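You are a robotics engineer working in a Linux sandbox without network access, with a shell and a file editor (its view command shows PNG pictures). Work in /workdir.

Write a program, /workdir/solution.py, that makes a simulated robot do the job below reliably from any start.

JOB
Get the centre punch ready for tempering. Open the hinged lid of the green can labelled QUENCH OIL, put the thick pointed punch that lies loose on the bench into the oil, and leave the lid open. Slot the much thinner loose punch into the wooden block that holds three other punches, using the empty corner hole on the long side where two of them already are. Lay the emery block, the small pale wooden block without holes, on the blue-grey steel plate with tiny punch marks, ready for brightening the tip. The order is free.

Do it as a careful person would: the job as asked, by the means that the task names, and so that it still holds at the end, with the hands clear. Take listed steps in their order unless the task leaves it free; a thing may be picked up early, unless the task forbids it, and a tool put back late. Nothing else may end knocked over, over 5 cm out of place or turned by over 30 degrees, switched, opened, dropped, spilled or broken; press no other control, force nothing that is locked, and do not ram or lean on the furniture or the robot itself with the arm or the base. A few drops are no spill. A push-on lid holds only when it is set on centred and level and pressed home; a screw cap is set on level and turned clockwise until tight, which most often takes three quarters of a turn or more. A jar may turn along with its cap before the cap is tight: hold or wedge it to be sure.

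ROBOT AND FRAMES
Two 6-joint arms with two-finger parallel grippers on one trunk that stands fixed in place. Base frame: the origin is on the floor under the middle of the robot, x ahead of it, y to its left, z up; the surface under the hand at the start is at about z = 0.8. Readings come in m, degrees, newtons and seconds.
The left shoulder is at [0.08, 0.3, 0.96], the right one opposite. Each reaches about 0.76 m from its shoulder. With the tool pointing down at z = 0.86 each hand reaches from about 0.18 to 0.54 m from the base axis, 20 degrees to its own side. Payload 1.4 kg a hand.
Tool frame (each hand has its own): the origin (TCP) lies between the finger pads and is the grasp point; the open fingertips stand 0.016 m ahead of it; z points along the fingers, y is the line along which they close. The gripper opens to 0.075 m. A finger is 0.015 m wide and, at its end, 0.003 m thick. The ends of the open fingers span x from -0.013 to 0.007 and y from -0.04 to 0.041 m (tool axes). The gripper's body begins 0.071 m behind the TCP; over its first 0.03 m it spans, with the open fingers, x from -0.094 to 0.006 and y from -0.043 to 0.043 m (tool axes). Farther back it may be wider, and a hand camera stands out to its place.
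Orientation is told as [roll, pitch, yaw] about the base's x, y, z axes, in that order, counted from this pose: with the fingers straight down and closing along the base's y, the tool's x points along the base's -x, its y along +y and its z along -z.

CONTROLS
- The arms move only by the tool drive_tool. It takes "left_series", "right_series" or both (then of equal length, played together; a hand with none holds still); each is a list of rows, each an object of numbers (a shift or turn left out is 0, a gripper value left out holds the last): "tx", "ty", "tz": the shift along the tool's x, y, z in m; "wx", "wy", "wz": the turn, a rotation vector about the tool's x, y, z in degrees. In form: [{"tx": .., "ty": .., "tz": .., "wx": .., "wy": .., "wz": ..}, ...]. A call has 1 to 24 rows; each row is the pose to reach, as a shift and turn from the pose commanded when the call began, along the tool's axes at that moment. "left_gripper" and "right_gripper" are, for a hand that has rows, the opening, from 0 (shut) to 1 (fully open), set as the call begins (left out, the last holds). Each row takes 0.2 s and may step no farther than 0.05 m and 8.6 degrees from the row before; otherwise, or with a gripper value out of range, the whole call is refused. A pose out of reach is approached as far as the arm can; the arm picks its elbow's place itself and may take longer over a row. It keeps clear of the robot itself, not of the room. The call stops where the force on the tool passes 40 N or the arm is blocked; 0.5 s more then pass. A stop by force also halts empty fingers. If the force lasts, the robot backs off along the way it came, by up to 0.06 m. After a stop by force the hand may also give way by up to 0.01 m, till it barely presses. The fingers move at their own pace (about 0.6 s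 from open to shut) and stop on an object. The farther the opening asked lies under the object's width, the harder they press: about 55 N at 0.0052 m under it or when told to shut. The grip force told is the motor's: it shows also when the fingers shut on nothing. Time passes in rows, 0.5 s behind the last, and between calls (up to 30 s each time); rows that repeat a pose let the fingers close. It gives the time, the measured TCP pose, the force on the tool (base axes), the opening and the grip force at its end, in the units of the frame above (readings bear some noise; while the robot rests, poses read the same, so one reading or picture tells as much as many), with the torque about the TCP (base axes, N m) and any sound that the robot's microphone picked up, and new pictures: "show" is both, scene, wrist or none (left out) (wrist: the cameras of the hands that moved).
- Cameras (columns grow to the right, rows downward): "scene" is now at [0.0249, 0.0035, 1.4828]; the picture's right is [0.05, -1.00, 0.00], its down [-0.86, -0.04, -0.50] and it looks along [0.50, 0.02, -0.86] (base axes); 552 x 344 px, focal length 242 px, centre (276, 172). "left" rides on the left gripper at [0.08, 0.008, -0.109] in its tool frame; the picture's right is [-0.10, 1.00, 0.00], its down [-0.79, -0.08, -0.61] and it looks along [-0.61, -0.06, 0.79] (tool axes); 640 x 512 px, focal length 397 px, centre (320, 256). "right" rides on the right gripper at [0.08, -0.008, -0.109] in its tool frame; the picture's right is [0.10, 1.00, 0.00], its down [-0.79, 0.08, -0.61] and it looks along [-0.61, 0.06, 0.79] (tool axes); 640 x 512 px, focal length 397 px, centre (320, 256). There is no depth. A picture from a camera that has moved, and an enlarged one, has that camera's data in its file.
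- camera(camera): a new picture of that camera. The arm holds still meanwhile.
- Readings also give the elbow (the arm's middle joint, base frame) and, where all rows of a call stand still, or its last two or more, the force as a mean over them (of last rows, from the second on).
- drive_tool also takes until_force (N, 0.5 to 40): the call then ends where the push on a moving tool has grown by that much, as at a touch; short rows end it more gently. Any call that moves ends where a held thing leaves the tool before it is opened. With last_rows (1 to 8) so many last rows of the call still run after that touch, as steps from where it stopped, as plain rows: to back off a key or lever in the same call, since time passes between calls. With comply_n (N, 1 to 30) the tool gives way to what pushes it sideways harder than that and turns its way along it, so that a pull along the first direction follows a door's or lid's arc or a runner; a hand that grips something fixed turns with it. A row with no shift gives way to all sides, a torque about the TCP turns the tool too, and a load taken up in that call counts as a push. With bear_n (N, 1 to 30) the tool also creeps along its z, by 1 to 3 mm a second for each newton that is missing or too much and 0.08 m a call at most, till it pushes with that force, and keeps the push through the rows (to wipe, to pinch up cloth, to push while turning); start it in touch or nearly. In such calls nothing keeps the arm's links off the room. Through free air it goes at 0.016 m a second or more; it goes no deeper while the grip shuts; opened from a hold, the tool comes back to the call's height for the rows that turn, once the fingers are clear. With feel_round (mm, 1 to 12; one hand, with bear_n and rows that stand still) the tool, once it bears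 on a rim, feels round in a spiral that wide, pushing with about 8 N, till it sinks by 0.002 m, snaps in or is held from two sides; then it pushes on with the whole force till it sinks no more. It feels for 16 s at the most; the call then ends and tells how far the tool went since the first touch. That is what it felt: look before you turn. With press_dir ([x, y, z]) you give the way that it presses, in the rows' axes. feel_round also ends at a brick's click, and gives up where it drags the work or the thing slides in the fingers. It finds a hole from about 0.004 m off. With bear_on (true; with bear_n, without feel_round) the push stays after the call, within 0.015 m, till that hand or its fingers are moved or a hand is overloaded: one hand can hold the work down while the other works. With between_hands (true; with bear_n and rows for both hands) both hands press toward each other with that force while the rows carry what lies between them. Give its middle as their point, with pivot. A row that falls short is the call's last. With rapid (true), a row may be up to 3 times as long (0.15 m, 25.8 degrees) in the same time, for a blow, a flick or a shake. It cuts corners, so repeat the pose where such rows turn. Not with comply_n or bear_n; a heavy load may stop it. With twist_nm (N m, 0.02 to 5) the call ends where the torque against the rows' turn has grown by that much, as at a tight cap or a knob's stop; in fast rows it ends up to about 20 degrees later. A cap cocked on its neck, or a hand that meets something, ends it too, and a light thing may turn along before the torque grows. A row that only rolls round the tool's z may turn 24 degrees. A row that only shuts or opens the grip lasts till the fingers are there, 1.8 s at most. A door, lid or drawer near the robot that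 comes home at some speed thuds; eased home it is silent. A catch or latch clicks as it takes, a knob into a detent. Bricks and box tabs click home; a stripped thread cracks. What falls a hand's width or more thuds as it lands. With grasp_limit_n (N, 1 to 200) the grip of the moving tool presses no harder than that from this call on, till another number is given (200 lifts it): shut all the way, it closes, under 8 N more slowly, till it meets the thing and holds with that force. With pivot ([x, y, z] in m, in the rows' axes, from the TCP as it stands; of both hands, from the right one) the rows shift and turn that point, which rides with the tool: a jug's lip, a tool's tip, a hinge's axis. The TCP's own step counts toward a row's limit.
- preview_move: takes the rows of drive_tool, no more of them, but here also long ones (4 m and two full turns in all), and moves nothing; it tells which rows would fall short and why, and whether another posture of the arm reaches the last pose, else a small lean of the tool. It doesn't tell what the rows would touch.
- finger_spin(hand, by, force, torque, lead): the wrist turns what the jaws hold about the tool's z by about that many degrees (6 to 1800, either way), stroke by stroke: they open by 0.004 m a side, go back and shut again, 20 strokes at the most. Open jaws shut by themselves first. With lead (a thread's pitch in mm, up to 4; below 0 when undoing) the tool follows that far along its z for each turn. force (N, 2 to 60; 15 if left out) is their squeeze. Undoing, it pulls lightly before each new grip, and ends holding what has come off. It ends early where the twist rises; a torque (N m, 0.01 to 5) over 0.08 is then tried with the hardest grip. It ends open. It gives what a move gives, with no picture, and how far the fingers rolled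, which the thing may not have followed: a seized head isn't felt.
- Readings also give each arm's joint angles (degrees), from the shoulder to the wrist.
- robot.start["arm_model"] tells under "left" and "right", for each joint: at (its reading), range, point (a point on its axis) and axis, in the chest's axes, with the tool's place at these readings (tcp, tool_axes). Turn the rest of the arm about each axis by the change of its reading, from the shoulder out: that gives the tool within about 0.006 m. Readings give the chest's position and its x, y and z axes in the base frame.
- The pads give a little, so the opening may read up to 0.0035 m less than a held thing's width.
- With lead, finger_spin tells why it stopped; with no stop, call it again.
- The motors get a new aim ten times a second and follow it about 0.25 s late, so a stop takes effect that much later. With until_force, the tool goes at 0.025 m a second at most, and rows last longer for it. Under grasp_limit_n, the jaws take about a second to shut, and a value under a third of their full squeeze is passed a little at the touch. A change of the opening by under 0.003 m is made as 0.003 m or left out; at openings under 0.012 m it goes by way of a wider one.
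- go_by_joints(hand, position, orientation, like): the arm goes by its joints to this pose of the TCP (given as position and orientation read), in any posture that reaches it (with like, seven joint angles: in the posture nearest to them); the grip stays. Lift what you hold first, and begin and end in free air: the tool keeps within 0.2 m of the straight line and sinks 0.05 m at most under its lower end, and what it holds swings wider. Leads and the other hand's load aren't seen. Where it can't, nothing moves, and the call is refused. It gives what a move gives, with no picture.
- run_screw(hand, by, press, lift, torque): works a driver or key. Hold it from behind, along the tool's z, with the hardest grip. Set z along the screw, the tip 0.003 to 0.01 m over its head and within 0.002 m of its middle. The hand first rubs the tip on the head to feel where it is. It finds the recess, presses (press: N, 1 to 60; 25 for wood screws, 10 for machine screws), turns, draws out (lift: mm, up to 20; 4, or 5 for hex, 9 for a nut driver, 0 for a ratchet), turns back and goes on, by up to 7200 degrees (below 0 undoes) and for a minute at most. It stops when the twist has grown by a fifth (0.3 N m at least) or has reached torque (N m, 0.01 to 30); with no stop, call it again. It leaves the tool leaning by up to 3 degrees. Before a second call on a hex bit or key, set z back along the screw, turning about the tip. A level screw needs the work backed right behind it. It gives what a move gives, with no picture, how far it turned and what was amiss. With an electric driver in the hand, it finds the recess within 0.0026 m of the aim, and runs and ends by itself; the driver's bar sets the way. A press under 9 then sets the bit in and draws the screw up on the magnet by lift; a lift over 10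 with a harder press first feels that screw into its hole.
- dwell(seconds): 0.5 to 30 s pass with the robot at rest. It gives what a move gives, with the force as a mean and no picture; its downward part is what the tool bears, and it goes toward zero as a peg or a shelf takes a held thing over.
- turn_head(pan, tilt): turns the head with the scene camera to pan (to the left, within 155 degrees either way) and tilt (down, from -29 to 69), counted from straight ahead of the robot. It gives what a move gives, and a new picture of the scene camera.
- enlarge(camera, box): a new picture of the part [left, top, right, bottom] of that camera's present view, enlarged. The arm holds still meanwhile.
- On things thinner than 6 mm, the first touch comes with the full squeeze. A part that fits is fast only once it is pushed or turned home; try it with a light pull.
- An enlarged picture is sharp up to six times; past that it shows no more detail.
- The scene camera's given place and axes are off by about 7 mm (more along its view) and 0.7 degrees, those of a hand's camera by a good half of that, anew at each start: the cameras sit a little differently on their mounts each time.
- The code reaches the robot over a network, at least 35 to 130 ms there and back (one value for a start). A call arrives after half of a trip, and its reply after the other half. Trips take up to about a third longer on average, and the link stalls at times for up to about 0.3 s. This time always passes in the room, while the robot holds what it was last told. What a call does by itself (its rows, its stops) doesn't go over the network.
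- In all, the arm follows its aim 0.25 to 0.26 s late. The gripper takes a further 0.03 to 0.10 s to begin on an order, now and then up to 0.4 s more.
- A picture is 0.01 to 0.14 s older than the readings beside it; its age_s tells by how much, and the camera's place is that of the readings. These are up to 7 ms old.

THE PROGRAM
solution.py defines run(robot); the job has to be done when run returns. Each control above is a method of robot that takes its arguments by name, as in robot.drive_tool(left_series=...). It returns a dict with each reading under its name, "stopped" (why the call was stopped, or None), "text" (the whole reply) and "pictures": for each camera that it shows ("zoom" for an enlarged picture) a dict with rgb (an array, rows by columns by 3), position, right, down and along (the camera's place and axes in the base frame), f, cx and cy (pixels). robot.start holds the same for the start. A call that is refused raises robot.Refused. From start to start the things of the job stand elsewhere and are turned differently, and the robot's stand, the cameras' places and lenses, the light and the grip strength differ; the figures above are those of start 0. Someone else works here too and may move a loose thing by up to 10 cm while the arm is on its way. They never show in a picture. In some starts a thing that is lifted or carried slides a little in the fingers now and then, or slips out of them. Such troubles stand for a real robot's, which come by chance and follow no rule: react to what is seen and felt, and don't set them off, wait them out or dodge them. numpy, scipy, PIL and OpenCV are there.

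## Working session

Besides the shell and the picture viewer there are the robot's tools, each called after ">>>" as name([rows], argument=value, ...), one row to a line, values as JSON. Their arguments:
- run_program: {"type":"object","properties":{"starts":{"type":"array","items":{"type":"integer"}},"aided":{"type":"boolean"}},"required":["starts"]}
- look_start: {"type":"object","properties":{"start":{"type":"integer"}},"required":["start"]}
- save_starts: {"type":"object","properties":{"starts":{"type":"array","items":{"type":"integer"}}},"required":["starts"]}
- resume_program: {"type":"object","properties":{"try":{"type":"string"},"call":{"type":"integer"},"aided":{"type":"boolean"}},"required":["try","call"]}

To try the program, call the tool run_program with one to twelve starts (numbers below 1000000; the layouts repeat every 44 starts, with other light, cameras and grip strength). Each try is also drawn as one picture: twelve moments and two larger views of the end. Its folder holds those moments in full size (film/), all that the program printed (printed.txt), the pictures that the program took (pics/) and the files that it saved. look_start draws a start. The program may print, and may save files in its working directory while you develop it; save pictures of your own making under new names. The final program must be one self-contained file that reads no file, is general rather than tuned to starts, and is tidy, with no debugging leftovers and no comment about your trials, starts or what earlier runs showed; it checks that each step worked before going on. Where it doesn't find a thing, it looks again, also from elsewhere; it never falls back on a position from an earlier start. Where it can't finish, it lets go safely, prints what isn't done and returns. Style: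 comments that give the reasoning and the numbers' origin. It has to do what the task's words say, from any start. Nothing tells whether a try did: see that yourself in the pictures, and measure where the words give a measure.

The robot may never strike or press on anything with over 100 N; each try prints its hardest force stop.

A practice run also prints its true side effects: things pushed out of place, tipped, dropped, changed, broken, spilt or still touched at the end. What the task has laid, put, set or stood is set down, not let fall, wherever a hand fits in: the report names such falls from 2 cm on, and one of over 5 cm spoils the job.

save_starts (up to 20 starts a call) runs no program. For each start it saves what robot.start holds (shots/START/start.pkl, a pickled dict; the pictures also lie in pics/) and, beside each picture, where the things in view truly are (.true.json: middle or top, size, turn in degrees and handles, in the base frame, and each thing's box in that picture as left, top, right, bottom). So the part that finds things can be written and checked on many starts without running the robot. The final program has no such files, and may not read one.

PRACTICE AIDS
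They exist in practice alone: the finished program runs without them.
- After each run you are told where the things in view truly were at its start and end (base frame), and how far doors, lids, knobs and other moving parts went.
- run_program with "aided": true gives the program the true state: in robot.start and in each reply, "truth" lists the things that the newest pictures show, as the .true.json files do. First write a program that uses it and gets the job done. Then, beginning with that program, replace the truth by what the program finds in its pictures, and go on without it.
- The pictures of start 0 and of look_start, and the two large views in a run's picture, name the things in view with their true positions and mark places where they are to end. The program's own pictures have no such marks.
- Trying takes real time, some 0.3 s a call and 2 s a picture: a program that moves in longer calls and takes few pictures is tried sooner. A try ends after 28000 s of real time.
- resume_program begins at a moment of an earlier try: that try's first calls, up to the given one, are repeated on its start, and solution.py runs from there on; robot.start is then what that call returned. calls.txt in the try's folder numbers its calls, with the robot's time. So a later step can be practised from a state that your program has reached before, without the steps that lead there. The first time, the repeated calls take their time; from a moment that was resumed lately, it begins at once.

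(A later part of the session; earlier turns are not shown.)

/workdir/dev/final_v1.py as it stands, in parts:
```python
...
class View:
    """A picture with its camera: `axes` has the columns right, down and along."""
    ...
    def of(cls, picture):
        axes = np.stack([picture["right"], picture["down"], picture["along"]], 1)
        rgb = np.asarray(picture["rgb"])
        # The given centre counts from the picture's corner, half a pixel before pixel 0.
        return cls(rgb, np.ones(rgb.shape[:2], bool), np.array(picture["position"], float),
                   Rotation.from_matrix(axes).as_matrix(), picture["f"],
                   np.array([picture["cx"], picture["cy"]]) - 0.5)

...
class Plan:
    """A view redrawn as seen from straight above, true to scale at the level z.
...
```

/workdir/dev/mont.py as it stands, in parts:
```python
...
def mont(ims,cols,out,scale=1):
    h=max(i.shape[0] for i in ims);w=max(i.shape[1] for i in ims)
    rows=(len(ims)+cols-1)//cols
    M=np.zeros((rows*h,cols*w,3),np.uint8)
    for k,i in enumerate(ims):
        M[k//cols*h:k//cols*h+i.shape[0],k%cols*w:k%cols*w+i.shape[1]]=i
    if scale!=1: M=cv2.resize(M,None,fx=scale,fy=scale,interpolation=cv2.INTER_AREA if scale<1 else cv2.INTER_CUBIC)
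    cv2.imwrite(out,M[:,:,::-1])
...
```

View /workdir/runs/035_start56/film.png

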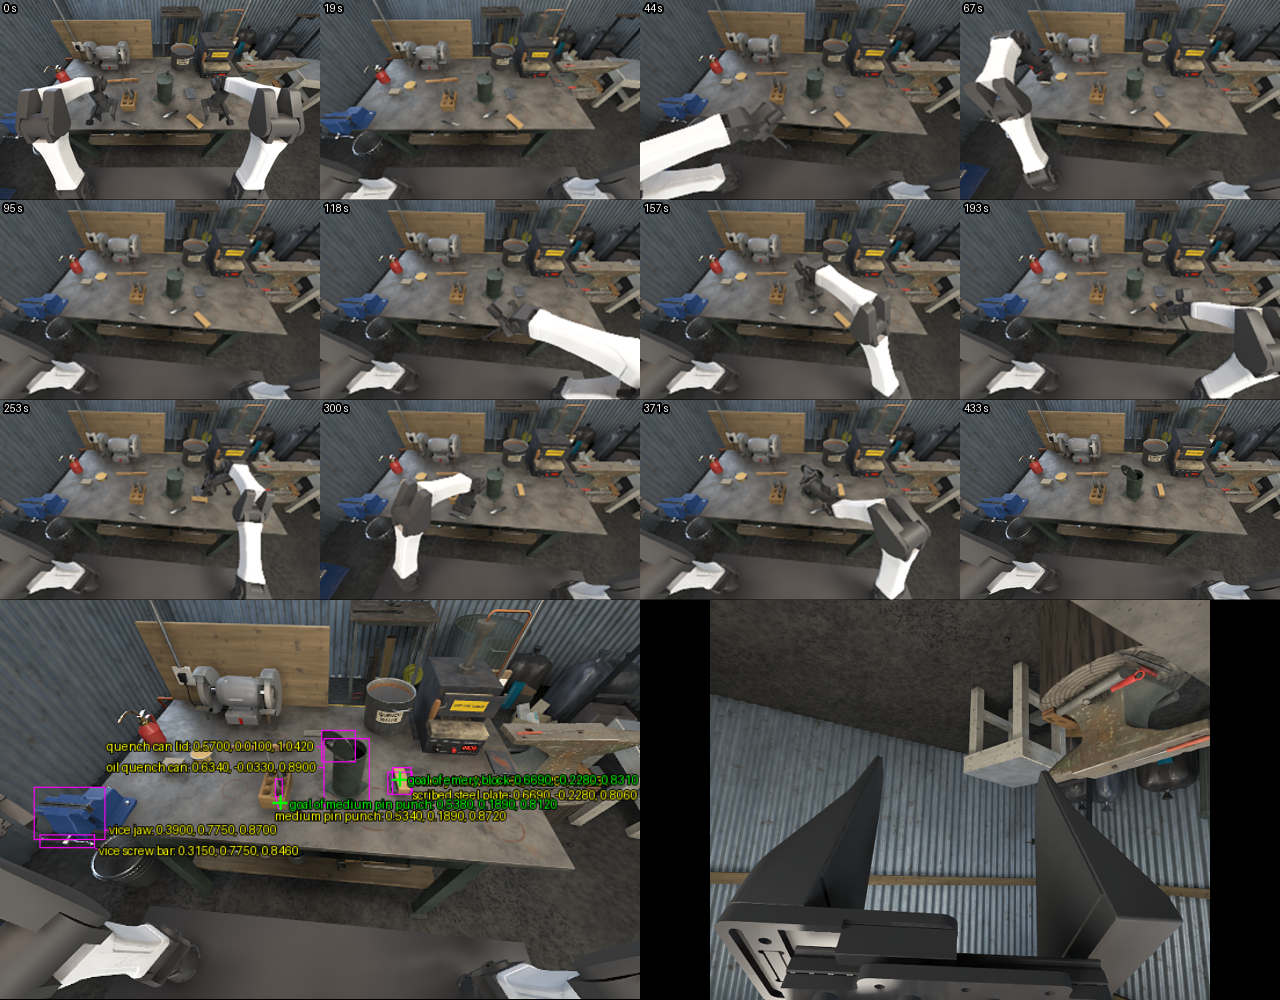

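>>> run_program(starts=[64,66,69,70,71,72,74,75,76,77])

```text
start 64: the program ran to its end; ended at 434 s after 225 calls; force stops 0; side effects: none; picture: runs/036_start64/film.png
truly, at the start (base frame, m): quench can lid middle [0.519, 0.036, 0.986], turned to -0.0 degrees (shut 0.0, open 105.0); stout centre punch middle [0.378, -0.143, 0.811], turned 70.0 degrees; oil quench can middle [0.517, 0.035, 0.89], turned 131.0 degrees; medium pin punch middle [0.378, 0.246, 0.807], turned -98.0 degrees; second punch block hole top [0.438, 0.189, 0.812], turned -90.0 degrees; emery block middle [0.438, -0.298, 0.811], turned -69.0 degrees; scribed steel plate middle [0.582, -0.166, 0.806], turned 156.0 degrees; punch block middle [0.48, 0.21, 0.83], turned -90.0 degrees; medium flat-nosed punch middle [0.48, 0.189, 0.877], turned -7.0 degrees; long flat-nosed punch middle [0.522, 0.231, 0.887], turned -17.0 degrees; short flat-nosed punch middle [0.522, 0.189, 0.872], turned -18.0 degrees; punch drawer middle [0.47, 0.389, 0.692], slid to 0.0 (shut 0.0, open 0.33); abrasives drawer middle [0.47, -0.18, 0.692], slid to 0.0 (shut 0.0, open 0.33); wire brush middle [0.717, 0.309, 0.814], turned -86.0 degrees; forge gas knob middle [0.737, -0.388, 0.835], turned to 0.0 degrees (shut 0.0, open 160.0); beeswax tin middle [0.65, 0.55, 0.811], turned -90.0 degrees
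truly, at the end (base frame, m): quench can lid middle [0.459, -0.016, 1.042], turned to 105.0 degrees (shut 0.0, open 105.0); stout centre punch middle [0.53, 0.019, 0.862], turned 122.0 degrees; oil quench can middle [0.517, 0.035, 0.89], turned 131.0 degrees; medium pin punch middle [0.434, 0.184, 0.872], turned 114.0 degrees; emery block middle [0.581, -0.167, 0.823], turned -24.0 degrees; scribed steel plate middle [0.582, -0.166, 0.806], turned 156.0 degrees; vice jaw middle [0.29, 0.775, 0.87], slid to 0.0 (shut 0.0, open 0.08); vice screw bar middle [0.215, 0.775, 0.846], turned to 0.0 degrees (shut 0.0, open 200.0)
truly, parts that move: quench can lid turns from 0 (shut) to 105 (open) degrees: -0 at the start, -0 to 105 on the way, 105 at the end; punch drawer slides from 0 (shut) to 330 (open) mm: 0 at the start, 0 to 0 on the way, 0 at the end; abrasives drawer slides from 0 (shut) to 330 (open) mm: 0 at the start, 0 to 0 on the way, 0 at the end; forge gas knob turns from 0 (shut) to 160 (open) degrees: 0 at the start, 0 to 0 on the way, 0 at the end; forge door turns from 0 (shut) to 110 (open) degrees: 0 at the start, 0 to 0 on the way, 0 at the end; vice jaw slides from 0 (shut) to 80 (open) mm: 0 at the start, 0 to 0 on the way, 0 at the end; vice screw bar turns from 0 (shut) to 200 (open) degrees: 0 at the start, 0 to 0 on the way, 0 at the end; bench grinder switch turns from -7 (shut) to 7 (open) degrees: -7 at the start, -7 to -7 on the way, -7 at the end
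The job is done.

start 66: the program ran to its end; ended at 362 s after 181 calls; force stops 0; side effects: none; picture: runs/036_start66/film.png
truly, at the start (base frame, m): quench can lid middle [0.571, 0.076, 0.986], turned to -0.0 degrees (shut 0.0, open 105.0); stout centre punch middle [0.384, -0.187, 0.811], turned 68.0 degrees; oil quench can middle [0.569, 0.077, 0.89], turned 67.0 degrees; medium pin punch middle [0.46, 0.073, 0.807], turned -85.0 degrees; second punch block hole top [0.488, 0.239, 0.812], turned -90.0 degrees; emery block middle [0.512, -0.112, 0.811], turned -168.0 degrees; scribed steel plate middle [0.666, -0.24, 0.806], turned 91.0 degrees; medium flat-nosed punch middle [0.53, 0.239, 0.877], turned -7.0 degrees; punch block middle [0.53, 0.26, 0.83], turned -90.0 degrees; long flat-nosed punch middle [0.572, 0.281, 0.887], turned -17.0 degrees; short flat-nosed punch middle [0.572, 0.239, 0.872], turned -18.0 degrees; punch drawer middle [0.52, 0.439, 0.692], slid to 0.0 (shut 0.0, open 0.33); abrasives drawer middle [0.52, -0.13, 0.692], slid to 0.0 (shut 0.0, open 0.33); wire brush middle [0.767, 0.359, 0.814], turned -86.0 degrees; forge gas knob middle [0.787, -0.338, 0.835], turned to 0.0 degrees (shut 0.0, open 160.0)
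truly, at the end (base frame, m): quench can lid middle [0.498, 0.107, 1.042], turned to 105.0 degrees (shut 0.0, open 105.0); oil quench can middle [0.569, 0.077, 0.89], turned 67.0 degrees; medium pin punch middle [0.483, 0.243, 0.872], turned 33.0 degrees; second punch block hole top [0.488, 0.239, 0.812], turned -90.0 degrees; emery block middle [0.668, -0.241, 0.823], turned -129.0 degrees; scribed steel plate middle [0.666, -0.24, 0.806], turned 91.0 degrees; vice screw bar middle [0.265, 0.825, 0.846], turned to 0.0 degrees (shut 0.0, open 200.0); vice jaw middle [0.34, 0.825, 0.87], slid to 0.0 (shut 0.0, open 0.08)
truly, parts that move: quench can lid turns from 0 (shut) to 105 (open) degrees: -0 at the start, -0 to 105 on the way, 105 at the end; punch drawer slides from 0 (shut) to 330 (open) mm: 0 at the start, 0 to 0 on the way, 0 at the end; abrasives drawer slides from 0 (shut) to 330 (open) mm: 0 at the start, 0 to 0 on the way, 0 at the end; forge gas knob turns from 0 (shut) to 160 (open) degrees: 0 at the start, 0 to 0 on the way, 0 at the end; vice screw bar turns from 0 (shut) to 200 (open) degrees: 0 at the start, 0 to 0 on the way, 0 at the end; vice jaw slides from 0 (shut) to 80 (open) mm: 0 at the start, 0 to 0 on the way, 0 at the end; bench grinder wheels turns from 0 (shut) to 180 (open) degrees: 0 at the start, 0 to 0 on the way, 0 at the end; bench grinder switch turns from -7 (shut) to 7 (open) degrees: -7 at the start, -7 to -7 on the way, -7 at the end
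The job is done.

start 69: the program ran to its end; ended at 364 s after 194 calls; force stops 0; side effects: none; picture: runs/036_start69/film.png
truly, at the start (base frame, m): quench can lid middle [0.615, 0.101, 0.986], turned to -0.0 degrees (shut 0.0, open 105.0); stout centre punch middle [0.424, -0.036, 0.811], turned -131.0 degrees; oil quench can middle [0.614, 0.099, 0.89], turned 165.0 degrees; medium pin punch middle [0.439, 0.259, 0.807], turned 86.0 degrees; second punch block hole top [0.538, 0.239, 0.812], turned -90.0 degrees; emery block middle [0.512, -0.157, 0.811], turned 44.0 degrees; scribed steel plate middle [0.733, -0.216, 0.806], turned 147.0 degrees; medium flat-nosed punch middle [0.58, 0.239, 0.877], turned -7.0 degrees; punch block middle [0.58, 0.26, 0.83], turned -90.0 degrees; long flat-nosed punch middle [0.622, 0.281, 0.887], turned -17.0 degrees; short flat-nosed punch middle [0.622, 0.239, 0.872], turned -18.0 degrees; punch drawer middle [0.57, 0.439, 0.692], slid to 0.0 (shut 0.0, open 0.33); abrasives drawer middle [0.57, -0.13, 0.692], slid to 0.0 (shut 0.0, open 0.33); wire brush middle [0.817, 0.359, 0.814], turned -86.0 degrees; forge gas knob middle [0.837, -0.338, 0.835], turned to 0.0 degrees (shut 0.0, open 160.0)
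truly, at the end (base frame, m): quench can lid middle [0.594, 0.025, 1.042], turned to 105.0 degrees (shut 0.0, open 105.0); stout centre punch middle [0.633, 0.107, 0.862], turned -160.0 degrees; oil quench can middle [0.614, 0.099, 0.89], turned 165.0 degrees; medium pin punch middle [0.535, 0.239, 0.872], turned -4.0 degrees; second punch block hole top [0.538, 0.239, 0.812], turned -90.0 degrees; emery block middle [0.731, -0.214, 0.823], turned -13.0 degrees; scribed steel plate middle [0.733, -0.216, 0.806], turned 147.0 degrees; vice screw bar middle [0.315, 0.825, 0.846], turned to 0.0 degrees (shut 0.0, open 200.0); vice jaw middle [0.39, 0.825, 0.87], slid to 0.0 (shut 0.0, open 0.08)
truly, parts that move: quench can lid turns from 0 (shut) to 105 (open) degrees: -0 at the start, -0 to 105 on the way, 105 at the end; punch drawer slides from 0 (shut) to 330 (open) mm: 0 at the start, 0 to 0 on the way, 0 at the end; abrasives drawer slides from 0 (shut) to 330 (open) mm: 0 at the start, 0 to 0 on the way, 0 at the end; forge gas knob turns from 0 (shut) to 160 (open) degrees: 0 at the start, 0 to 0 on the way, 0 at the end; vice screw bar turns from 0 (shut) to 200 (open) degrees: 0 at the start, 0 to 0 on the way, 0 at the end; vice jaw slides from 0 (shut) to 80 (open) mm: 0 at the start, 0 to 0 on the way, 0 at the end; bench grinder switch turns from -7 (shut) to 7 (open) degrees: -7 at the start, -7 to -7 on the way, -7 at the end; spark button slides from 0 (shut) to 6 (open) mm: -0 at the start, -0 to -0 on the way, -0 at the end
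The job is done.

start 70: the program ran to its end; ended at 356 s after 194 calls; force stops 0; side effects: none; picture: runs/036_start70/film.png
truly, at the start (base frame, m): quench can lid middle [0.58, 0.121, 0.986], turned to -0.0 degrees (shut 0.0, open 105.0); stout centre punch middle [0.541, -0.017, 0.811], turned 4.0 degrees; oil quench can middle [0.582, 0.121, 0.89], turned -88.0 degrees; medium pin punch middle [0.438, 0.296, 0.807], turned -158.0 degrees; second punch block hole top [0.538, 0.289, 0.812], turned -90.0 degrees; emery block middle [0.587, -0.193, 0.811], turned -66.0 degrees; scribed steel plate middle [0.701, -0.124, 0.806], turned 66.0 degrees; medium flat-nosed punch middle [0.58, 0.289, 0.877], turned -7.0 degrees; punch block middle [0.58, 0.31, 0.83], turned -90.0 degrees; short flat-nosed punch middle [0.622, 0.289, 0.872], turned -18.0 degrees; long flat-nosed punch middle [0.622, 0.331, 0.887], turned -17.0 degrees; punch drawer middle [0.57, 0.489, 0.692], slid to 0.0 (shut 0.0, open 0.33); abrasives drawer middle [0.57, -0.08, 0.692], slid to 0.0 (shut 0.0, open 0.33); wire brush middle [0.817, 0.409, 0.814], turned -86.0 degrees; forge gas knob middle [0.837, -0.288, 0.835], turned to 0.0 degrees (shut 0.0, open 160.0)
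truly, at the end (base frame, m): quench can lid middle [0.659, 0.124, 1.042], turned to 105.0 degrees (shut 0.0, open 105.0); stout centre punch middle [0.581, 0.141, 0.862], turned -90.0 degrees; oil quench can middle [0.582, 0.121, 0.89], turned -88.0 degrees; medium pin punch middle [0.536, 0.292, 0.872], turned -13.0 degrees; second punch block hole top [0.538, 0.289, 0.812], turned -90.0 degrees; emery block middle [0.705, -0.119, 0.823], turned 36.0 degrees; scribed steel plate middle [0.701, -0.124, 0.806], turned 66.0 degrees; vice screw bar middle [0.315, 0.875, 0.846], turned to 0.0 degrees (shut 0.0, open 200.0); vice jaw middle [0.39, 0.875, 0.87], slid to 0.0 (shut 0.0, open 0.08)
truly, parts that move: quench can lid turns from 0 (shut) to 105 (open) degrees: -0 at the start, -0 to 105 on the way, 105 at the end; punch drawer slides from 0 (shut) to 330 (open) mm: 0 at the start, 0 to 0 on the way, 0 at the end; abrasives drawer slides from 0 (shut) to 330 (open) mm: 0 at the start, 0 to 0 on the way, 0 at the end; forge gas knob turns from 0 (shut) to 160 (open) degrees: 0 at the start, 0 to 0 on the way, 0 at the end; vice screw bar turns from 0 (shut) to 200 (open) degrees: 0 at the start, 0 to 0 on the way, 0 at the end; vice jaw slides from 0 (shut) to 80 (open) mm: 0 at the start, 0 to 0 on the way, 0 at the end; bench grinder switch turns from -7 (shut) to 7 (open) degrees: -7 at the start, -7 to -7 on the way, -7 at the end; forge door turns from 0 (shut) to 110 (open) degrees: 0 at the start, 0 to 0 on the way, 0 at the end
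The job is done.

start 71: the program ran to its end; ended at 390 s after 208 calls; force stops 0; side effects: none; picture: runs/036_start71/film.png
truly, at the start (base frame, m): quench can lid middle [0.54, 0.016, 0.986], turned to -0.0 degrees (shut 0.0, open 105.0); stout centre punch middle [0.559, -0.209, 0.811], turned -177.0 degrees; oil quench can middle [0.538, 0.016, 0.89], turned 103.0 degrees; medium pin punch middle [0.475, 0.119, 0.807], turned -11.0 degrees; second punch block hole top [0.538, 0.189, 0.812], turned -90.0 degrees; emery block middle [0.544, -0.35, 0.811], turned -163.0 degrees; scribed steel plate middle [0.739, -0.111, 0.806], turned 76.0 degrees; punch block middle [0.58, 0.21, 0.83], turned -90.0 degrees; medium flat-nosed punch middle [0.58, 0.189, 0.877], turned -7.0 degrees; long flat-nosed punch middle [0.622, 0.231, 0.887], turned -17.0 degrees; short flat-nosed punch middle [0.622, 0.189, 0.872], turned -18.0 degrees; punch drawer middle [0.57, 0.389, 0.692], slid to 0.0 (shut 0.0, open 0.33); abrasives drawer middle [0.57, -0.18, 0.692], slid to 0.0 (shut 0.0, open 0.33); wire brush middle [0.817, 0.309, 0.814], turned -86.0 degrees; beeswax tin middle [0.75, 0.55, 0.811], turned -90.0 degrees
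truly, at the end (base frame, m): quench can lid middle [0.463, -0.001, 1.042], turned to 105.0 degrees (shut 0.0, open 105.0); oil quench can middle [0.538, 0.016, 0.89], turned 103.0 degrees; medium pin punch middle [0.532, 0.188, 0.872], turned -48.0 degrees; second punch block hole top [0.538, 0.189, 0.812], turned -90.0 degrees; emery block middle [0.737, -0.113, 0.823], turned -167.0 degrees; scribed steel plate middle [0.739, -0.111, 0.806], turned 76.0 degrees; vice screw bar middle [0.315, 0.775, 0.846], turned to 0.0 degrees (shut 0.0, open 200.0); vice jaw middle [0.39, 0.775, 0.87], slid to 0.0 (shut 0.0, open 0.08)
truly, parts that move: quench can lid turns from 0 (shut) to 105 (open) degrees: -0 at the start, -0 to 105 on the way, 105 at the end; punch drawer slides from 0 (shut) to 330 (open) mm: 0 at the start, 0 to 0 on the way, 0 at the end; abrasives drawer slides from 0 (shut) to 330 (open) mm: 0 at the start, 0 to 0 on the way, 0 at the end; vice screw bar turns from 0 (shut) to 200 (open) degrees: 0 at the start, 0 to 0 on the way, 0 at the end; vice jaw slides from 0 (shut) to 80 (open) mm: 0 at the start, 0 to 0 on the way, 0 at the end; bench grinder switch turns from -7 (shut) to 7 (open) degrees: -7 at the start, -7 to -7 on the way, -7 at the end; forge gas knob turns from 0 (shut) to 160 (open) degrees: 0 at the start, 0 to 0 on the way, 0 at the end; spark button slides from 0 (shut) to 6 (open) mm: -0 at the start, -0 to -0 on the way, -0 at the end
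The job is done.

start 72: the program ran to its end; ended at 625 s after 320 calls; force stops 0; side effects: none; picture: runs/036_start72/film.png
truly, at the start (base frame, m): quench can lid middle [0.512, 0.301, 0.986], turned to -0.0 degrees (shut 0.0, open 105.0); stout centre punch middle [0.429, 0.146, 0.811], turned 134.0 degrees; oil quench can middle [0.511, 0.303, 0.89], turned 20.0 degrees; medium pin punch middle [0.373, 0.442, 0.807], turned -168.0 degrees; emery block middle [0.413, -0.022, 0.811], turned 82.0 degrees; scribed steel plate middle [0.693, 0.221, 0.806], turned -48.0 degrees; punch block middle [0.53, 0.46, 0.83], turned -90.0 degrees; long flat-nosed punch middle [0.572, 0.481, 0.887], turned -17.0 degrees; abrasives drawer middle [0.52, 0.07, 0.692], slid to 0.0 (shut 0.0, open 0.33); rusty steel plate middle [0.76, -0.385, 0.805], turned -2.0 degrees; forge gas knob middle [0.787, -0.138, 0.835], turned to 0.0 degrees (shut 0.0, open 160.0); punch drawer middle [0.52, 0.639, 0.692], slid to 0.0 (shut 0.0, open 0.33)
truly, at the end (base frame, m): quench can lid middle [0.485, 0.376, 1.042], turned to 105.0 degrees (shut 0.0, open 105.0); stout centre punch middle [0.517, 0.322, 0.861], turned -101.0 degrees; oil quench can middle [0.511, 0.303, 0.89], turned 20.0 degrees; medium pin punch middle [0.444, 0.482, 0.807], turned 81.0 degrees; second punch block hole top [0.488, 0.439, 0.812], turned -90.0 degrees; emery block middle [0.691, 0.22, 0.823], turned -169.0 degrees; scribed steel plate middle [0.693, 0.221, 0.806], turned -48.0 degrees; medium flat-nosed punch middle [0.53, 0.439, 0.877], turned -32.0 degrees; punch block middle [0.53, 0.46, 0.83], turned -90.0 degrees; long flat-nosed punch middle [0.572, 0.481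, 0.887], turned -25.0 degrees
truly, parts that move: quench can lid turns from 0 (shut) to 105 (open) degrees: -0 at the start, -0 to 105 on the way, 105 at the end; abrasives drawer slides from 0 (shut) to 330 (open) mm: 0 at the start, 0 to 0 on the way, 0 at the end; forge gas knob turns from 0 (shut) to 160 (open) degrees: 0 at the start, 0 to 0 on the way, 0 at the end; punch drawer slides from 0 (shut) to 330 (open) mm: 0 at the start, 0 to 0 on the way, 0 at the end; forge door turns from 0 (shut) to 110 (open) degrees: 0 at the start, 0 to 0 on the way, 0 at the end; spark button slides from 0 (shut) to 6 (open) mm: -0 at the start, -0 to -0 on the way, -0 at the end; bench grinder switch turns from -7 (shut) to 7 (open) degrees: -7 at the start, -7 to -7 on the way, -7 at the end
Looking again: the thin punch is not where it was
Looking again: the thin punch is not where it was
Looking again: the thin punch is not to be found, or there is no way to move it
Looking again: the thin punch is not to be found, or there is no way to move it
Looking again: the thin punch is not to be found, or there is no way to move it
Looking again: the thin punch is not to be found, or there is no way to move it
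Looking again: the thin punch is not to be found, or there is no way to move it
Looking again: the thin punch is not to be found, or there is no way to move it
Not done: the thin punch slotted into the wooden block

start 74: the program ran to its end; ended at 426 s after 221 calls; force stops 0; side effects: none; picture: runs/036_start74/film.png
truly, at the start (base frame, m): quench can lid middle [0.615, 0.146, 0.986], turned to -0.0 degrees (shut 0.0, open 105.0); stout centre punch middle [0.397, 0.087, 0.811], turned 61.0 degrees; oil quench can middle [0.613, 0.146, 0.89], turned 87.0 degrees; medium pin punch middle [0.329, 0.204, 0.807], turned 18.0 degrees; second punch block hole top [0.438, 0.289, 0.812], turned -90.0 degrees; emery block middle [0.521, -0.214, 0.811], turned 96.0 degrees; scribed steel plate middle [0.669, -0.029, 0.806], turned 65.0 degrees; medium flat-nosed punch middle [0.48, 0.289, 0.877], turned -7.0 degrees; punch block middle [0.48, 0.31, 0.83], turned -90.0 degrees; short flat-nosed punch middle [0.522, 0.289, 0.872], turned -18.0 degrees; long flat-nosed punch middle [0.522, 0.331, 0.887], turned -17.0 degrees; punch drawer middle [0.47, 0.489, 0.692], slid to 0.0 (shut 0.0, open 0.33); abrasives drawer middle [0.47, -0.08, 0.692], slid to 0.0 (shut 0.0, open 0.33); wire brush middle [0.717, 0.409, 0.814], turned -86.0 degrees; forge gas knob middle [0.737, -0.288, 0.835], turned to 0.0 degrees (shut 0.0, open 160.0); rusty steel plate middle [0.71, -0.535, 0.805], turned -2.0 degrees
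truly, at the end (base frame, m): quench can lid middle [0.536, 0.149, 1.042], turned to 105.0 degrees (shut 0.0, open 105.0); stout centre punch middle [0.608, 0.125, 0.862], turned 73.0 degrees; oil quench can middle [0.613, 0.146, 0.89], turned 87.0 degrees; medium pin punch middle [0.435, 0.288, 0.872], turned 134.0 degrees; second punch block hole top [0.438, 0.289, 0.812], turned -90.0 degrees; emery block middle [0.671, -0.031, 0.823], turned 35.0 degrees; scribed steel plate middle [0.669, -0.029, 0.806], turned 65.0 degrees; vice jaw middle [0.29, 0.875, 0.87], slid to 0.0 (shut 0.0, open 0.08)
truly, parts that move: quench can lid turns from 0 (shut) to 105 (open) degrees: -0 at the start, -0 to 105 on the way, 105 at the end; punch drawer slides from 0 (shut) to 330 (open) mm: 0 at the start, 0 to 0 on the way, 0 at the end; abrasives drawer slides from 0 (shut) to 330 (open) mm: 0 at the start, 0 to 0 on the way, 0 at the end; forge gas knob turns from 0 (shut) to 160 (open) degrees: 0 at the start, 0 to 0 on the way, 0 at the end; forge door turns from 0 (shut) to 110 (open) degrees: 0 at the start, 0 to 0 on the way, 0 at the end; vice jaw slides from 0 (shut) to 80 (open) mm: 0 at the start, 0 to 0 on the way, 0 at the end; bench grinder wheels turns from 0 (shut) to 180 (open) degrees: 0 at the start, 0 to 0 on the way, 0 at the end; bench grinder switch turns from -7 (shut) to 7 (open) degrees: -7 at the start, -7 to -7 on the way, -7 at the end
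The job is done.

start 75: the program ran to its end; ended at 382 s after 215 calls; force stops 0; side effects: none; picture: runs/036_start75/film.png
truly, at the start (base frame, m): quench can lid middle [0.709, 0.102, 0.986], turned to -0.0 degrees (shut 0.0, open 105.0); stout centre punch middle [0.54, -0.034, 0.811], turned 9.0 degrees; oil quench can middle [0.709, 0.1, 0.89], turned -170.0 degrees; medium pin punch middle [0.483, 0.291, 0.807], turned 81.0 degrees; second punch block hole top [0.538, 0.239, 0.812], turned -90.0 degrees; emery block middle [0.612, -0.285, 0.811], turned 50.0 degrees; scribed steel plate middle [0.745, -0.186, 0.806], turned 98.0 degrees; medium flat-nosed punch middle [0.58, 0.239, 0.877], turned -7.0 degrees; punch block middle [0.58, 0.26, 0.83], turned -90.0 degrees; long flat-nosed punch middle [0.622, 0.281, 0.887], turned -17.0 degrees; short flat-nosed punch middle [0.622, 0.239, 0.872], turned -18.0 degrees; punch drawer middle [0.57, 0.439, 0.692], slid to 0.0 (shut 0.0, open 0.33); abrasives drawer middle [0.57, -0.13, 0.692], slid to 0.0 (shut 0.0, open 0.33); wire brush middle [0.817, 0.359, 0.814], turned -86.0 degrees; forge gas knob middle [0.837, -0.338, 0.835], turned to 0.0 degrees (shut 0.0, open 160.0)
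truly, at the end (base frame, m): quench can lid middle [0.722, 0.024, 1.042], turned to 105.0 degrees (shut 0.0, open 105.0); stout centre punch middle [0.709, 0.098, 0.843], turned -142.0 degrees; oil quench can middle [0.709, 0.1, 0.89], turned -170.0 degrees; medium pin punch middle [0.532, 0.24, 0.872], turned -19.0 degrees; second punch block hole top [0.538, 0.239, 0.812], turned -90.0 degrees; emery block middle [0.747, -0.187, 0.823], turned 8.0 degrees; scribed steel plate middle [0.745, -0.186, 0.806], turned 98.0 degrees; vice screw bar middle [0.315, 0.825, 0.846], turned to 0.0 degrees (shut 0.0, open 200.0); vice jaw middle [0.39, 0.825, 0.87], slid to 0.0 (shut 0.0, open 0.08)
truly, parts that move: quench can lid turns from 0 (shut) to 105 (open) degrees: -0 at the start, -0 to 105 on the way, 105 at the end; punch drawer slides from 0 (shut) to 330 (open) mm: 0 at the start, 0 to 0 on the way, 0 at the end; abrasives drawer slides from 0 (shut) to 330 (open) mm: 0 at the start, 0 to 0 on the way, 0 at the end; forge gas knob turns from 0 (shut) to 160 (open) degrees: 0 at the start, 0 to 0 on the way, 0 at the end; vice screw bar turns from 0 (shut) to 200 (open) degrees: 0 at the start, 0 to 0 on the way, 0 at the end; vice jaw slides from 0 (shut) to 80 (open) mm: 0 at the start, 0 to 0 on the way, 0 at the end; bench grinder switch turns from -7 (shut) to 7 (open) degrees: -7 at the start, -7 to -7 on the way, -7 at the end; spark button slides from 0 (shut) to 6 (open) mm: -0 at the start, -0 to -0 on the way, -0 at the end
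Looking again: the thin punch lies otherwise than planned
The job is done.

start 76: the program ran to its end; ended at 409 s after 207 calls; force stops 0; side effects: none; picture: runs/036_start76/film.png
truly, at the start (base frame, m): quench can lid middle [0.422, 0.265, 0.986], turned to -0.0 degrees (shut 0.0, open 105.0); stout centre punch middle [0.379, 0.127, 0.811], turned 17.0 degrees; oil quench can middle [0.424, 0.264, 0.89], turned -112.0 degrees; medium pin punch middle [0.389, 0.433, 0.807], turned -78.0 degrees; second punch block hole top [0.488, 0.439, 0.812], turned -90.0 degrees; emery block middle [0.459, -0.063, 0.811], turned 16.0 degrees; scribed steel plate middle [0.691, 0.215, 0.806], turned -63.0 degrees; medium flat-nosed punch middle [0.53, 0.439, 0.877], turned -7.0 degrees; short flat-nosed punch middle [0.572, 0.439, 0.872], turned -18.0 degrees; punch block middle [0.53, 0.46, 0.83], turned -90.0 degrees; abrasives drawer middle [0.52, 0.07, 0.692], slid to 0.0 (shut 0.0, open 0.33); wire brush middle [0.767, 0.559, 0.814], turned -86.0 degrees; rusty steel plate middle [0.76, -0.385, 0.805], turned -2.0 degrees; punch drawer middle [0.52, 0.639, 0.692], slid to 0.0 (shut 0.0, open 0.33); rubbing stone middle [0.88, 0.357, 0.805], turned -87.0 degrees; spark button middle [0.785, -0.2, 0.833], slid to -0.0 (shut 0.0, open 0.006)
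truly, at the end (base frame, m): quench can lid middle [0.495, 0.235, 1.042], turned to 105.0 degrees (shut 0.0, open 105.0); stout centre punch middle [0.422, 0.265, 0.842], turned 121.0 degrees; oil quench can middle [0.424, 0.264, 0.89], turned -112.0 degrees; medium pin punch middle [0.482, 0.438, 0.872], turned 101.0 degrees; second punch block hole top [0.488, 0.439, 0.812], turned -90.0 degrees; emery block middle [0.691, 0.213, 0.823], turned -34.0 degrees; scribed steel plate middle [0.691, 0.215, 0.806], turned -63.0 degrees; medium flat-nosed punch middle [0.53, 0.439, 0.877], turned -60.0 degrees; punch block middle [0.53, 0.46, 0.83], turned -90.0 degrees; long flat-nosed punch middle [0.572, 0.481, 0.887], turned -33.0 degrees
truly, parts that move: quench can lid turns from 0 (shut) to 105 (open) degrees: -0 at the start, -0 to 105 on the way, 105 at the end; abrasives drawer slides from 0 (shut) to 330 (open) mm: 0 at the start, 0 to 0 on the way, 0 at the end; punch drawer slides from 0 (shut) to 330 (open) mm: 0 at the start, 0 to 0 on the way, 0 at the end; spark button slides from 0 (shut) to 6 (open) mm: -0 at the start, -0 to -0 on the way, -0 at the end; forge gas knob turns from 0 (shut) to 160 (open) degrees: 0 at the start, 0 to 0 on the way, 0 at the end; forge door turns from 0 (shut) to 110 (open) degrees: 0 at the start, 0 to 0 on the way, 0 at the end
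The job is done.

start 77: the program ran to its end; ended at 353 s after 207 calls; force stops 0; side effects: none; picture: runs/036_start77/film.png
truly, at the start (base frame, m): quench can lid middle [0.649, 0.001, 0.986], turned to -0.0 degrees (shut 0.0, open 105.0); stout centre punch middle [0.417, -0.185, 0.811], turned -169.0 degrees; oil quench can middle [0.65, 0.0, 0.89], turned -136.0 degrees; medium pin punch middle [0.391, 0.016, 0.807], turned 37.0 degrees; second punch block hole top [0.488, 0.189, 0.812], turned -90.0 degrees; emery block middle [0.579, -0.315, 0.811], turned -18.0 degrees; scribed steel plate middle [0.694, -0.191, 0.806], turned -125.0 degrees; punch block middle [0.53, 0.21, 0.83], turned -90.0 degrees; medium flat-nosed punch middle [0.53, 0.189, 0.877], turned -7.0 degrees; long flat-nosed punch middle [0.572, 0.231, 0.887], turned -17.0 degrees; short flat-nosed punch middle [0.572, 0.189, 0.872], turned -18.0 degrees; punch drawer middle [0.52, 0.389, 0.692], slid to 0.0 (shut 0.0, open 0.33); abrasives drawer middle [0.52, -0.18, 0.692], slid to 0.0 (shut 0.0, open 0.33); wire brush middle [0.767, 0.309, 0.814], turned -86.0 degrees; beeswax tin middle [0.7, 0.55, 0.811], turned -90.0 degrees; forge gas knob middle [0.787, -0.388, 0.835], turned to 0.0 degrees (shut 0.0, open 160.0)
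truly, at the end (base frame, m): quench can lid middle [0.703, -0.056, 1.042], turned to 105.0 degrees (shut 0.0, open 105.0); oil quench can middle [0.65, 0.0, 0.89], turned -136.0 degrees; medium pin punch middle [0.482, 0.188, 0.872], turned 73.0 degrees; second punch block hole top [0.488, 0.189, 0.812], turned -90.0 degrees; emery block middle [0.684, -0.202, 0.823], turned 25.0 degrees; scribed steel plate middle [0.694, -0.191, 0.806], turned -125.0 degrees; vice screw bar middle [0.265, 0.775, 0.846], turned to 0.0 degrees (shut 0.0, open 200.0); vice jaw middle [0.34, 0.775, 0.87], slid to 0.0 (shut 0.0, open 0.08)
truly, parts that move: quench can lid turns from 0 (shut) to 105 (open) degrees: -0 at the start, -0 to 105 on the way, 105 at the end; punch drawer slides from 0 (shut) to 330 (open) mm: 0 at the start, 0 to 0 on the way, 0 at the end; abrasives drawer slides from 0 (shut) to 330 (open) mm: 0 at the start, 0 to 0 on the way, 0 at the end; forge gas knob turns from 0 (shut) to 160 (open) degrees: 0 at the start, 0 to 0 on the way, 0 at the end; spark button slides from 0 (shut) to 6 (open) mm: -0 at the start, -0 to -0 on the way, -0 at the end; vice screw bar turns from 0 (shut) to 200 (open) degrees: 0 at the start, 0 to 0 on the way, 0 at the end; vice jaw slides from 0 (shut) to 80 (open) mm: 0 at the start, 0 to 0 on the way, 0 at the end; bench grinder switch turns from -7 (shut) to 7 (open) degrees: -7 at the start, -7 to -7 on the way, -7 at the end
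Looking again: the emery block is not where it was
The job is done.
```

View /workdir/runs/036_start72/film.png

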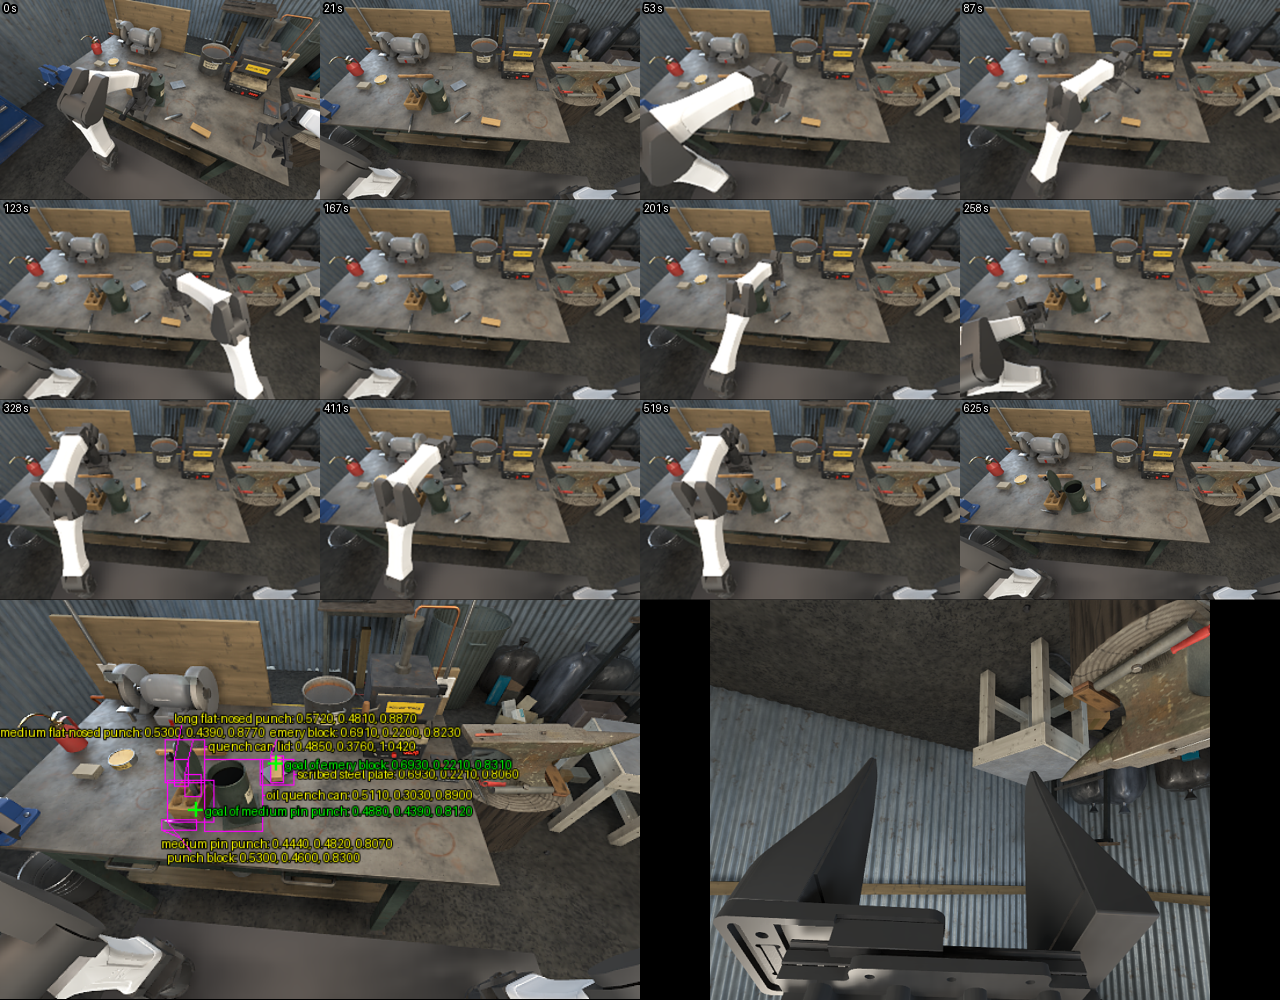

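```bash
cd /workdir/runs/036_start72; grep -v enlarge calls.txt | awk '$2>165 && $2<420 {printf "%s:%s:%s ", $1, $2, substr($4,1,3)} END {print ""}'; ls pics | grep png | grep -v zoom | tr '\n' ' '; cat /workdir/dev/mont.py | head -20
```

```text
73:167.1:dri 74:167.9:dri 75:168.8:go_ 82:174.9:dri 83:181.0:dri 84:183.4:dri 85:183.5:cam 86:186.6:dri 87:188.4:dri 88:188.5:cam 89:190.6:dri 90:192.1:dri 91:194.3:dri 92:199.7:dri 93:201.3:dri 94:203.3:dri 95:204.8:dri 96:206.8:dri 97:213.1:dri 98:216.2:dri 99:217.2:dri 100:218.0:go_ 107:223.9:dri 108:227.3:dri 109:227.4:cam 110:230.0:dri 111:231.8:dri 112:231.9:cam 113:235.8:dri 114:236.8:dri 115:237.5:go_ 122:243.5:dri 123:246.9:dri 124:247.0:cam 125:250.3:dri 126:252.1:dri 127:252.2:cam 128:254.3:dri 129:255.8:dri 130:258.0:dri 131:263.8:dri 132:267.6:dri 133:269.5:dri 134:271.6:dri 135:272.6:dri 136:275.0:dri 137:280.0:dri 138:281.0:dri 139:281.8:go_ 146:291.4:dri 147:293.1:dri 148:293.2:cam 149:296.6:dri 150:302.1:dri 151:305.1:dri 152:305.2:cam 153:309.8:dri 154:310.8:dri 155:311.6:go_ 162:319.7:dri 163:319.8:cam 164:324.4:dri 165:324.5:cam 166:328.4:dri 167:328.5:cam 168:333.6:dri 169:333.7:cam 170:341.1:dri 171:341.9:dri 172:342.0:cam 173:346.5:dri 174:346.6:cam 175:352.0:dri 176:352.3:cam 177:359.1:dri 178:361.7:dri 179:361.8:cam 180:369.9:dri 181:370.9:dri 182:371.8:dri 183:372.6:go_ 190:382.4:dri 191:383.8:dri 192:383.9:cam 193:390.4:dri 194:390.5:cam 195:394.5:dri 196:394.6:cam 197:399.5:dri 198:399.6:cam 199:406.4:dri 200:407.1:dri 201:407.2:cam 202:411.1:dri 203:411.2:cam 204:417.7:dri 205:419.4:dri 206:419.6:cam 
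000_left.png 000_right.png 000_scene.png 012_scene.png 027_left.png 031_left.png 035_left.png 038_left.png 041_left.png 043_left.png 046_left.png 048_left.png 052_left.png 056_left.png 064_right.png 066_right.png 070_right.png 073_right.png 075_right.png 079_right.png 081_right.png 084_right.png 088_right.png 090_right.png 105_left.png 108_left.png 133_left.png 136_left.png 149_left.png 152_left.png 176_left.png 180_left.png 192_left.png 194_left.png 197_left.png 199_left.png 202_left.png 205_left.png 207_left.png 210_left.png 224_left.png 227_left.png 229_left.png 231_left.png 234_left.png 237_left.png 240_left.png 242_left.png 256_left.png 258_left.png 260_left.png 263_left.png 266_left.png 268_left.png 271_left.png 273_left.png 287_left.png 289_left.png 291_left.png 318_left.png 325_left.png import pickle,sys,cv2,numpy as np
def mont(ims,cols,out,scale=1):
    h=max(i.shape[0] for i in ims);w=max(i.shape[1] for i in ims)
    rows=(len(ims)+cols-1)//cols
    M=np.zeros((rows*h,cols*w,3),np.uint8)
    for k,i in enumerate(ims):
        M[k//cols*h:k//cols*h+i.shape[0],k%cols*w:k%cols*w+i.shape[1]]=i
    if scale!=1: M=cv2.resize(M,None,fx=scale,fy=scale,interpolation=cv2.INTER_AREA if scale<1 else cv2.INTER_CUBIC)
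    cv2.imwrite(out,M[:,:,::-1])
if __name__=='__main__':
    ims=[]
    for s in (0,2,14,17,23,32):
        d=pickle.load(open(f'shots/{s}/start.pkl','rb'))
        ims.append(cv2.resize(d['pictures']['scene']['rgb'],None,fx=1.5,fy=1.5,interpolation=cv2.INTER_CUBIC))
    mont(ims,2,'dev/m.png')
```

```bash
cd /workdir/runs/036_start72; python3 - <<'EOF'
import cv2,sys,glob,json,numpy as np
sys.path.insert(0,'/workdir/dev')
from final_v1 import *
from mont import mont
ims=[cv2.resize(cv2.imread(f'pics/{n}_left.png')[:,:,::-1],None,fx=0.62,fy=0.62,interpolation=cv2.INTER_AREA) for n in (133,136,149,152,176,180)]
# head plans of the corner by the rack at each survey
zs=sorted(glob.glob('pics/*_zoom.png'))
groups=[];last=-9
for z in zs:
    n=int(z[5:8])
    if n!=last+1: groups.append([])
    groups[-1].append(z);last=n
print([g[0] for g in groups])
def view(z):
    d=json.load(open(z[:-4]+'.json')); d['rgb']=cv2.imread(z)[:,:,::-1]; return View.of(d)
for g in groups[2:5]:
    out=None
    for z in g:
        p=Plan(view(z),0.807,0.001,[(0.28,0.597),(0.25,0.647)])
        if out is None: out=np.zeros_like(p.rgb)
        out[p.valid]=p.rgb[p.valid]
    ims.append(np.clip(out[::-1,::-1]*1.3,0,255).astype(np.uint8))
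mont(ims,3,'/tmp/m72.png')
EOF
```

```text
['pics/013_zoom.png', 'pics/095_zoom.png', 'pics/124_zoom.png', 'pics/140_zoom.png', 'pics/167_zoom.png', 'pics/185_zoom.png', 'pics/216_zoom.png', 'pics/248_zoom.png', 'pics/279_zoom.png', 'pics/309_zoom.png', 'pics/337_zoom.png', 'pics/344_zoom.png']
```

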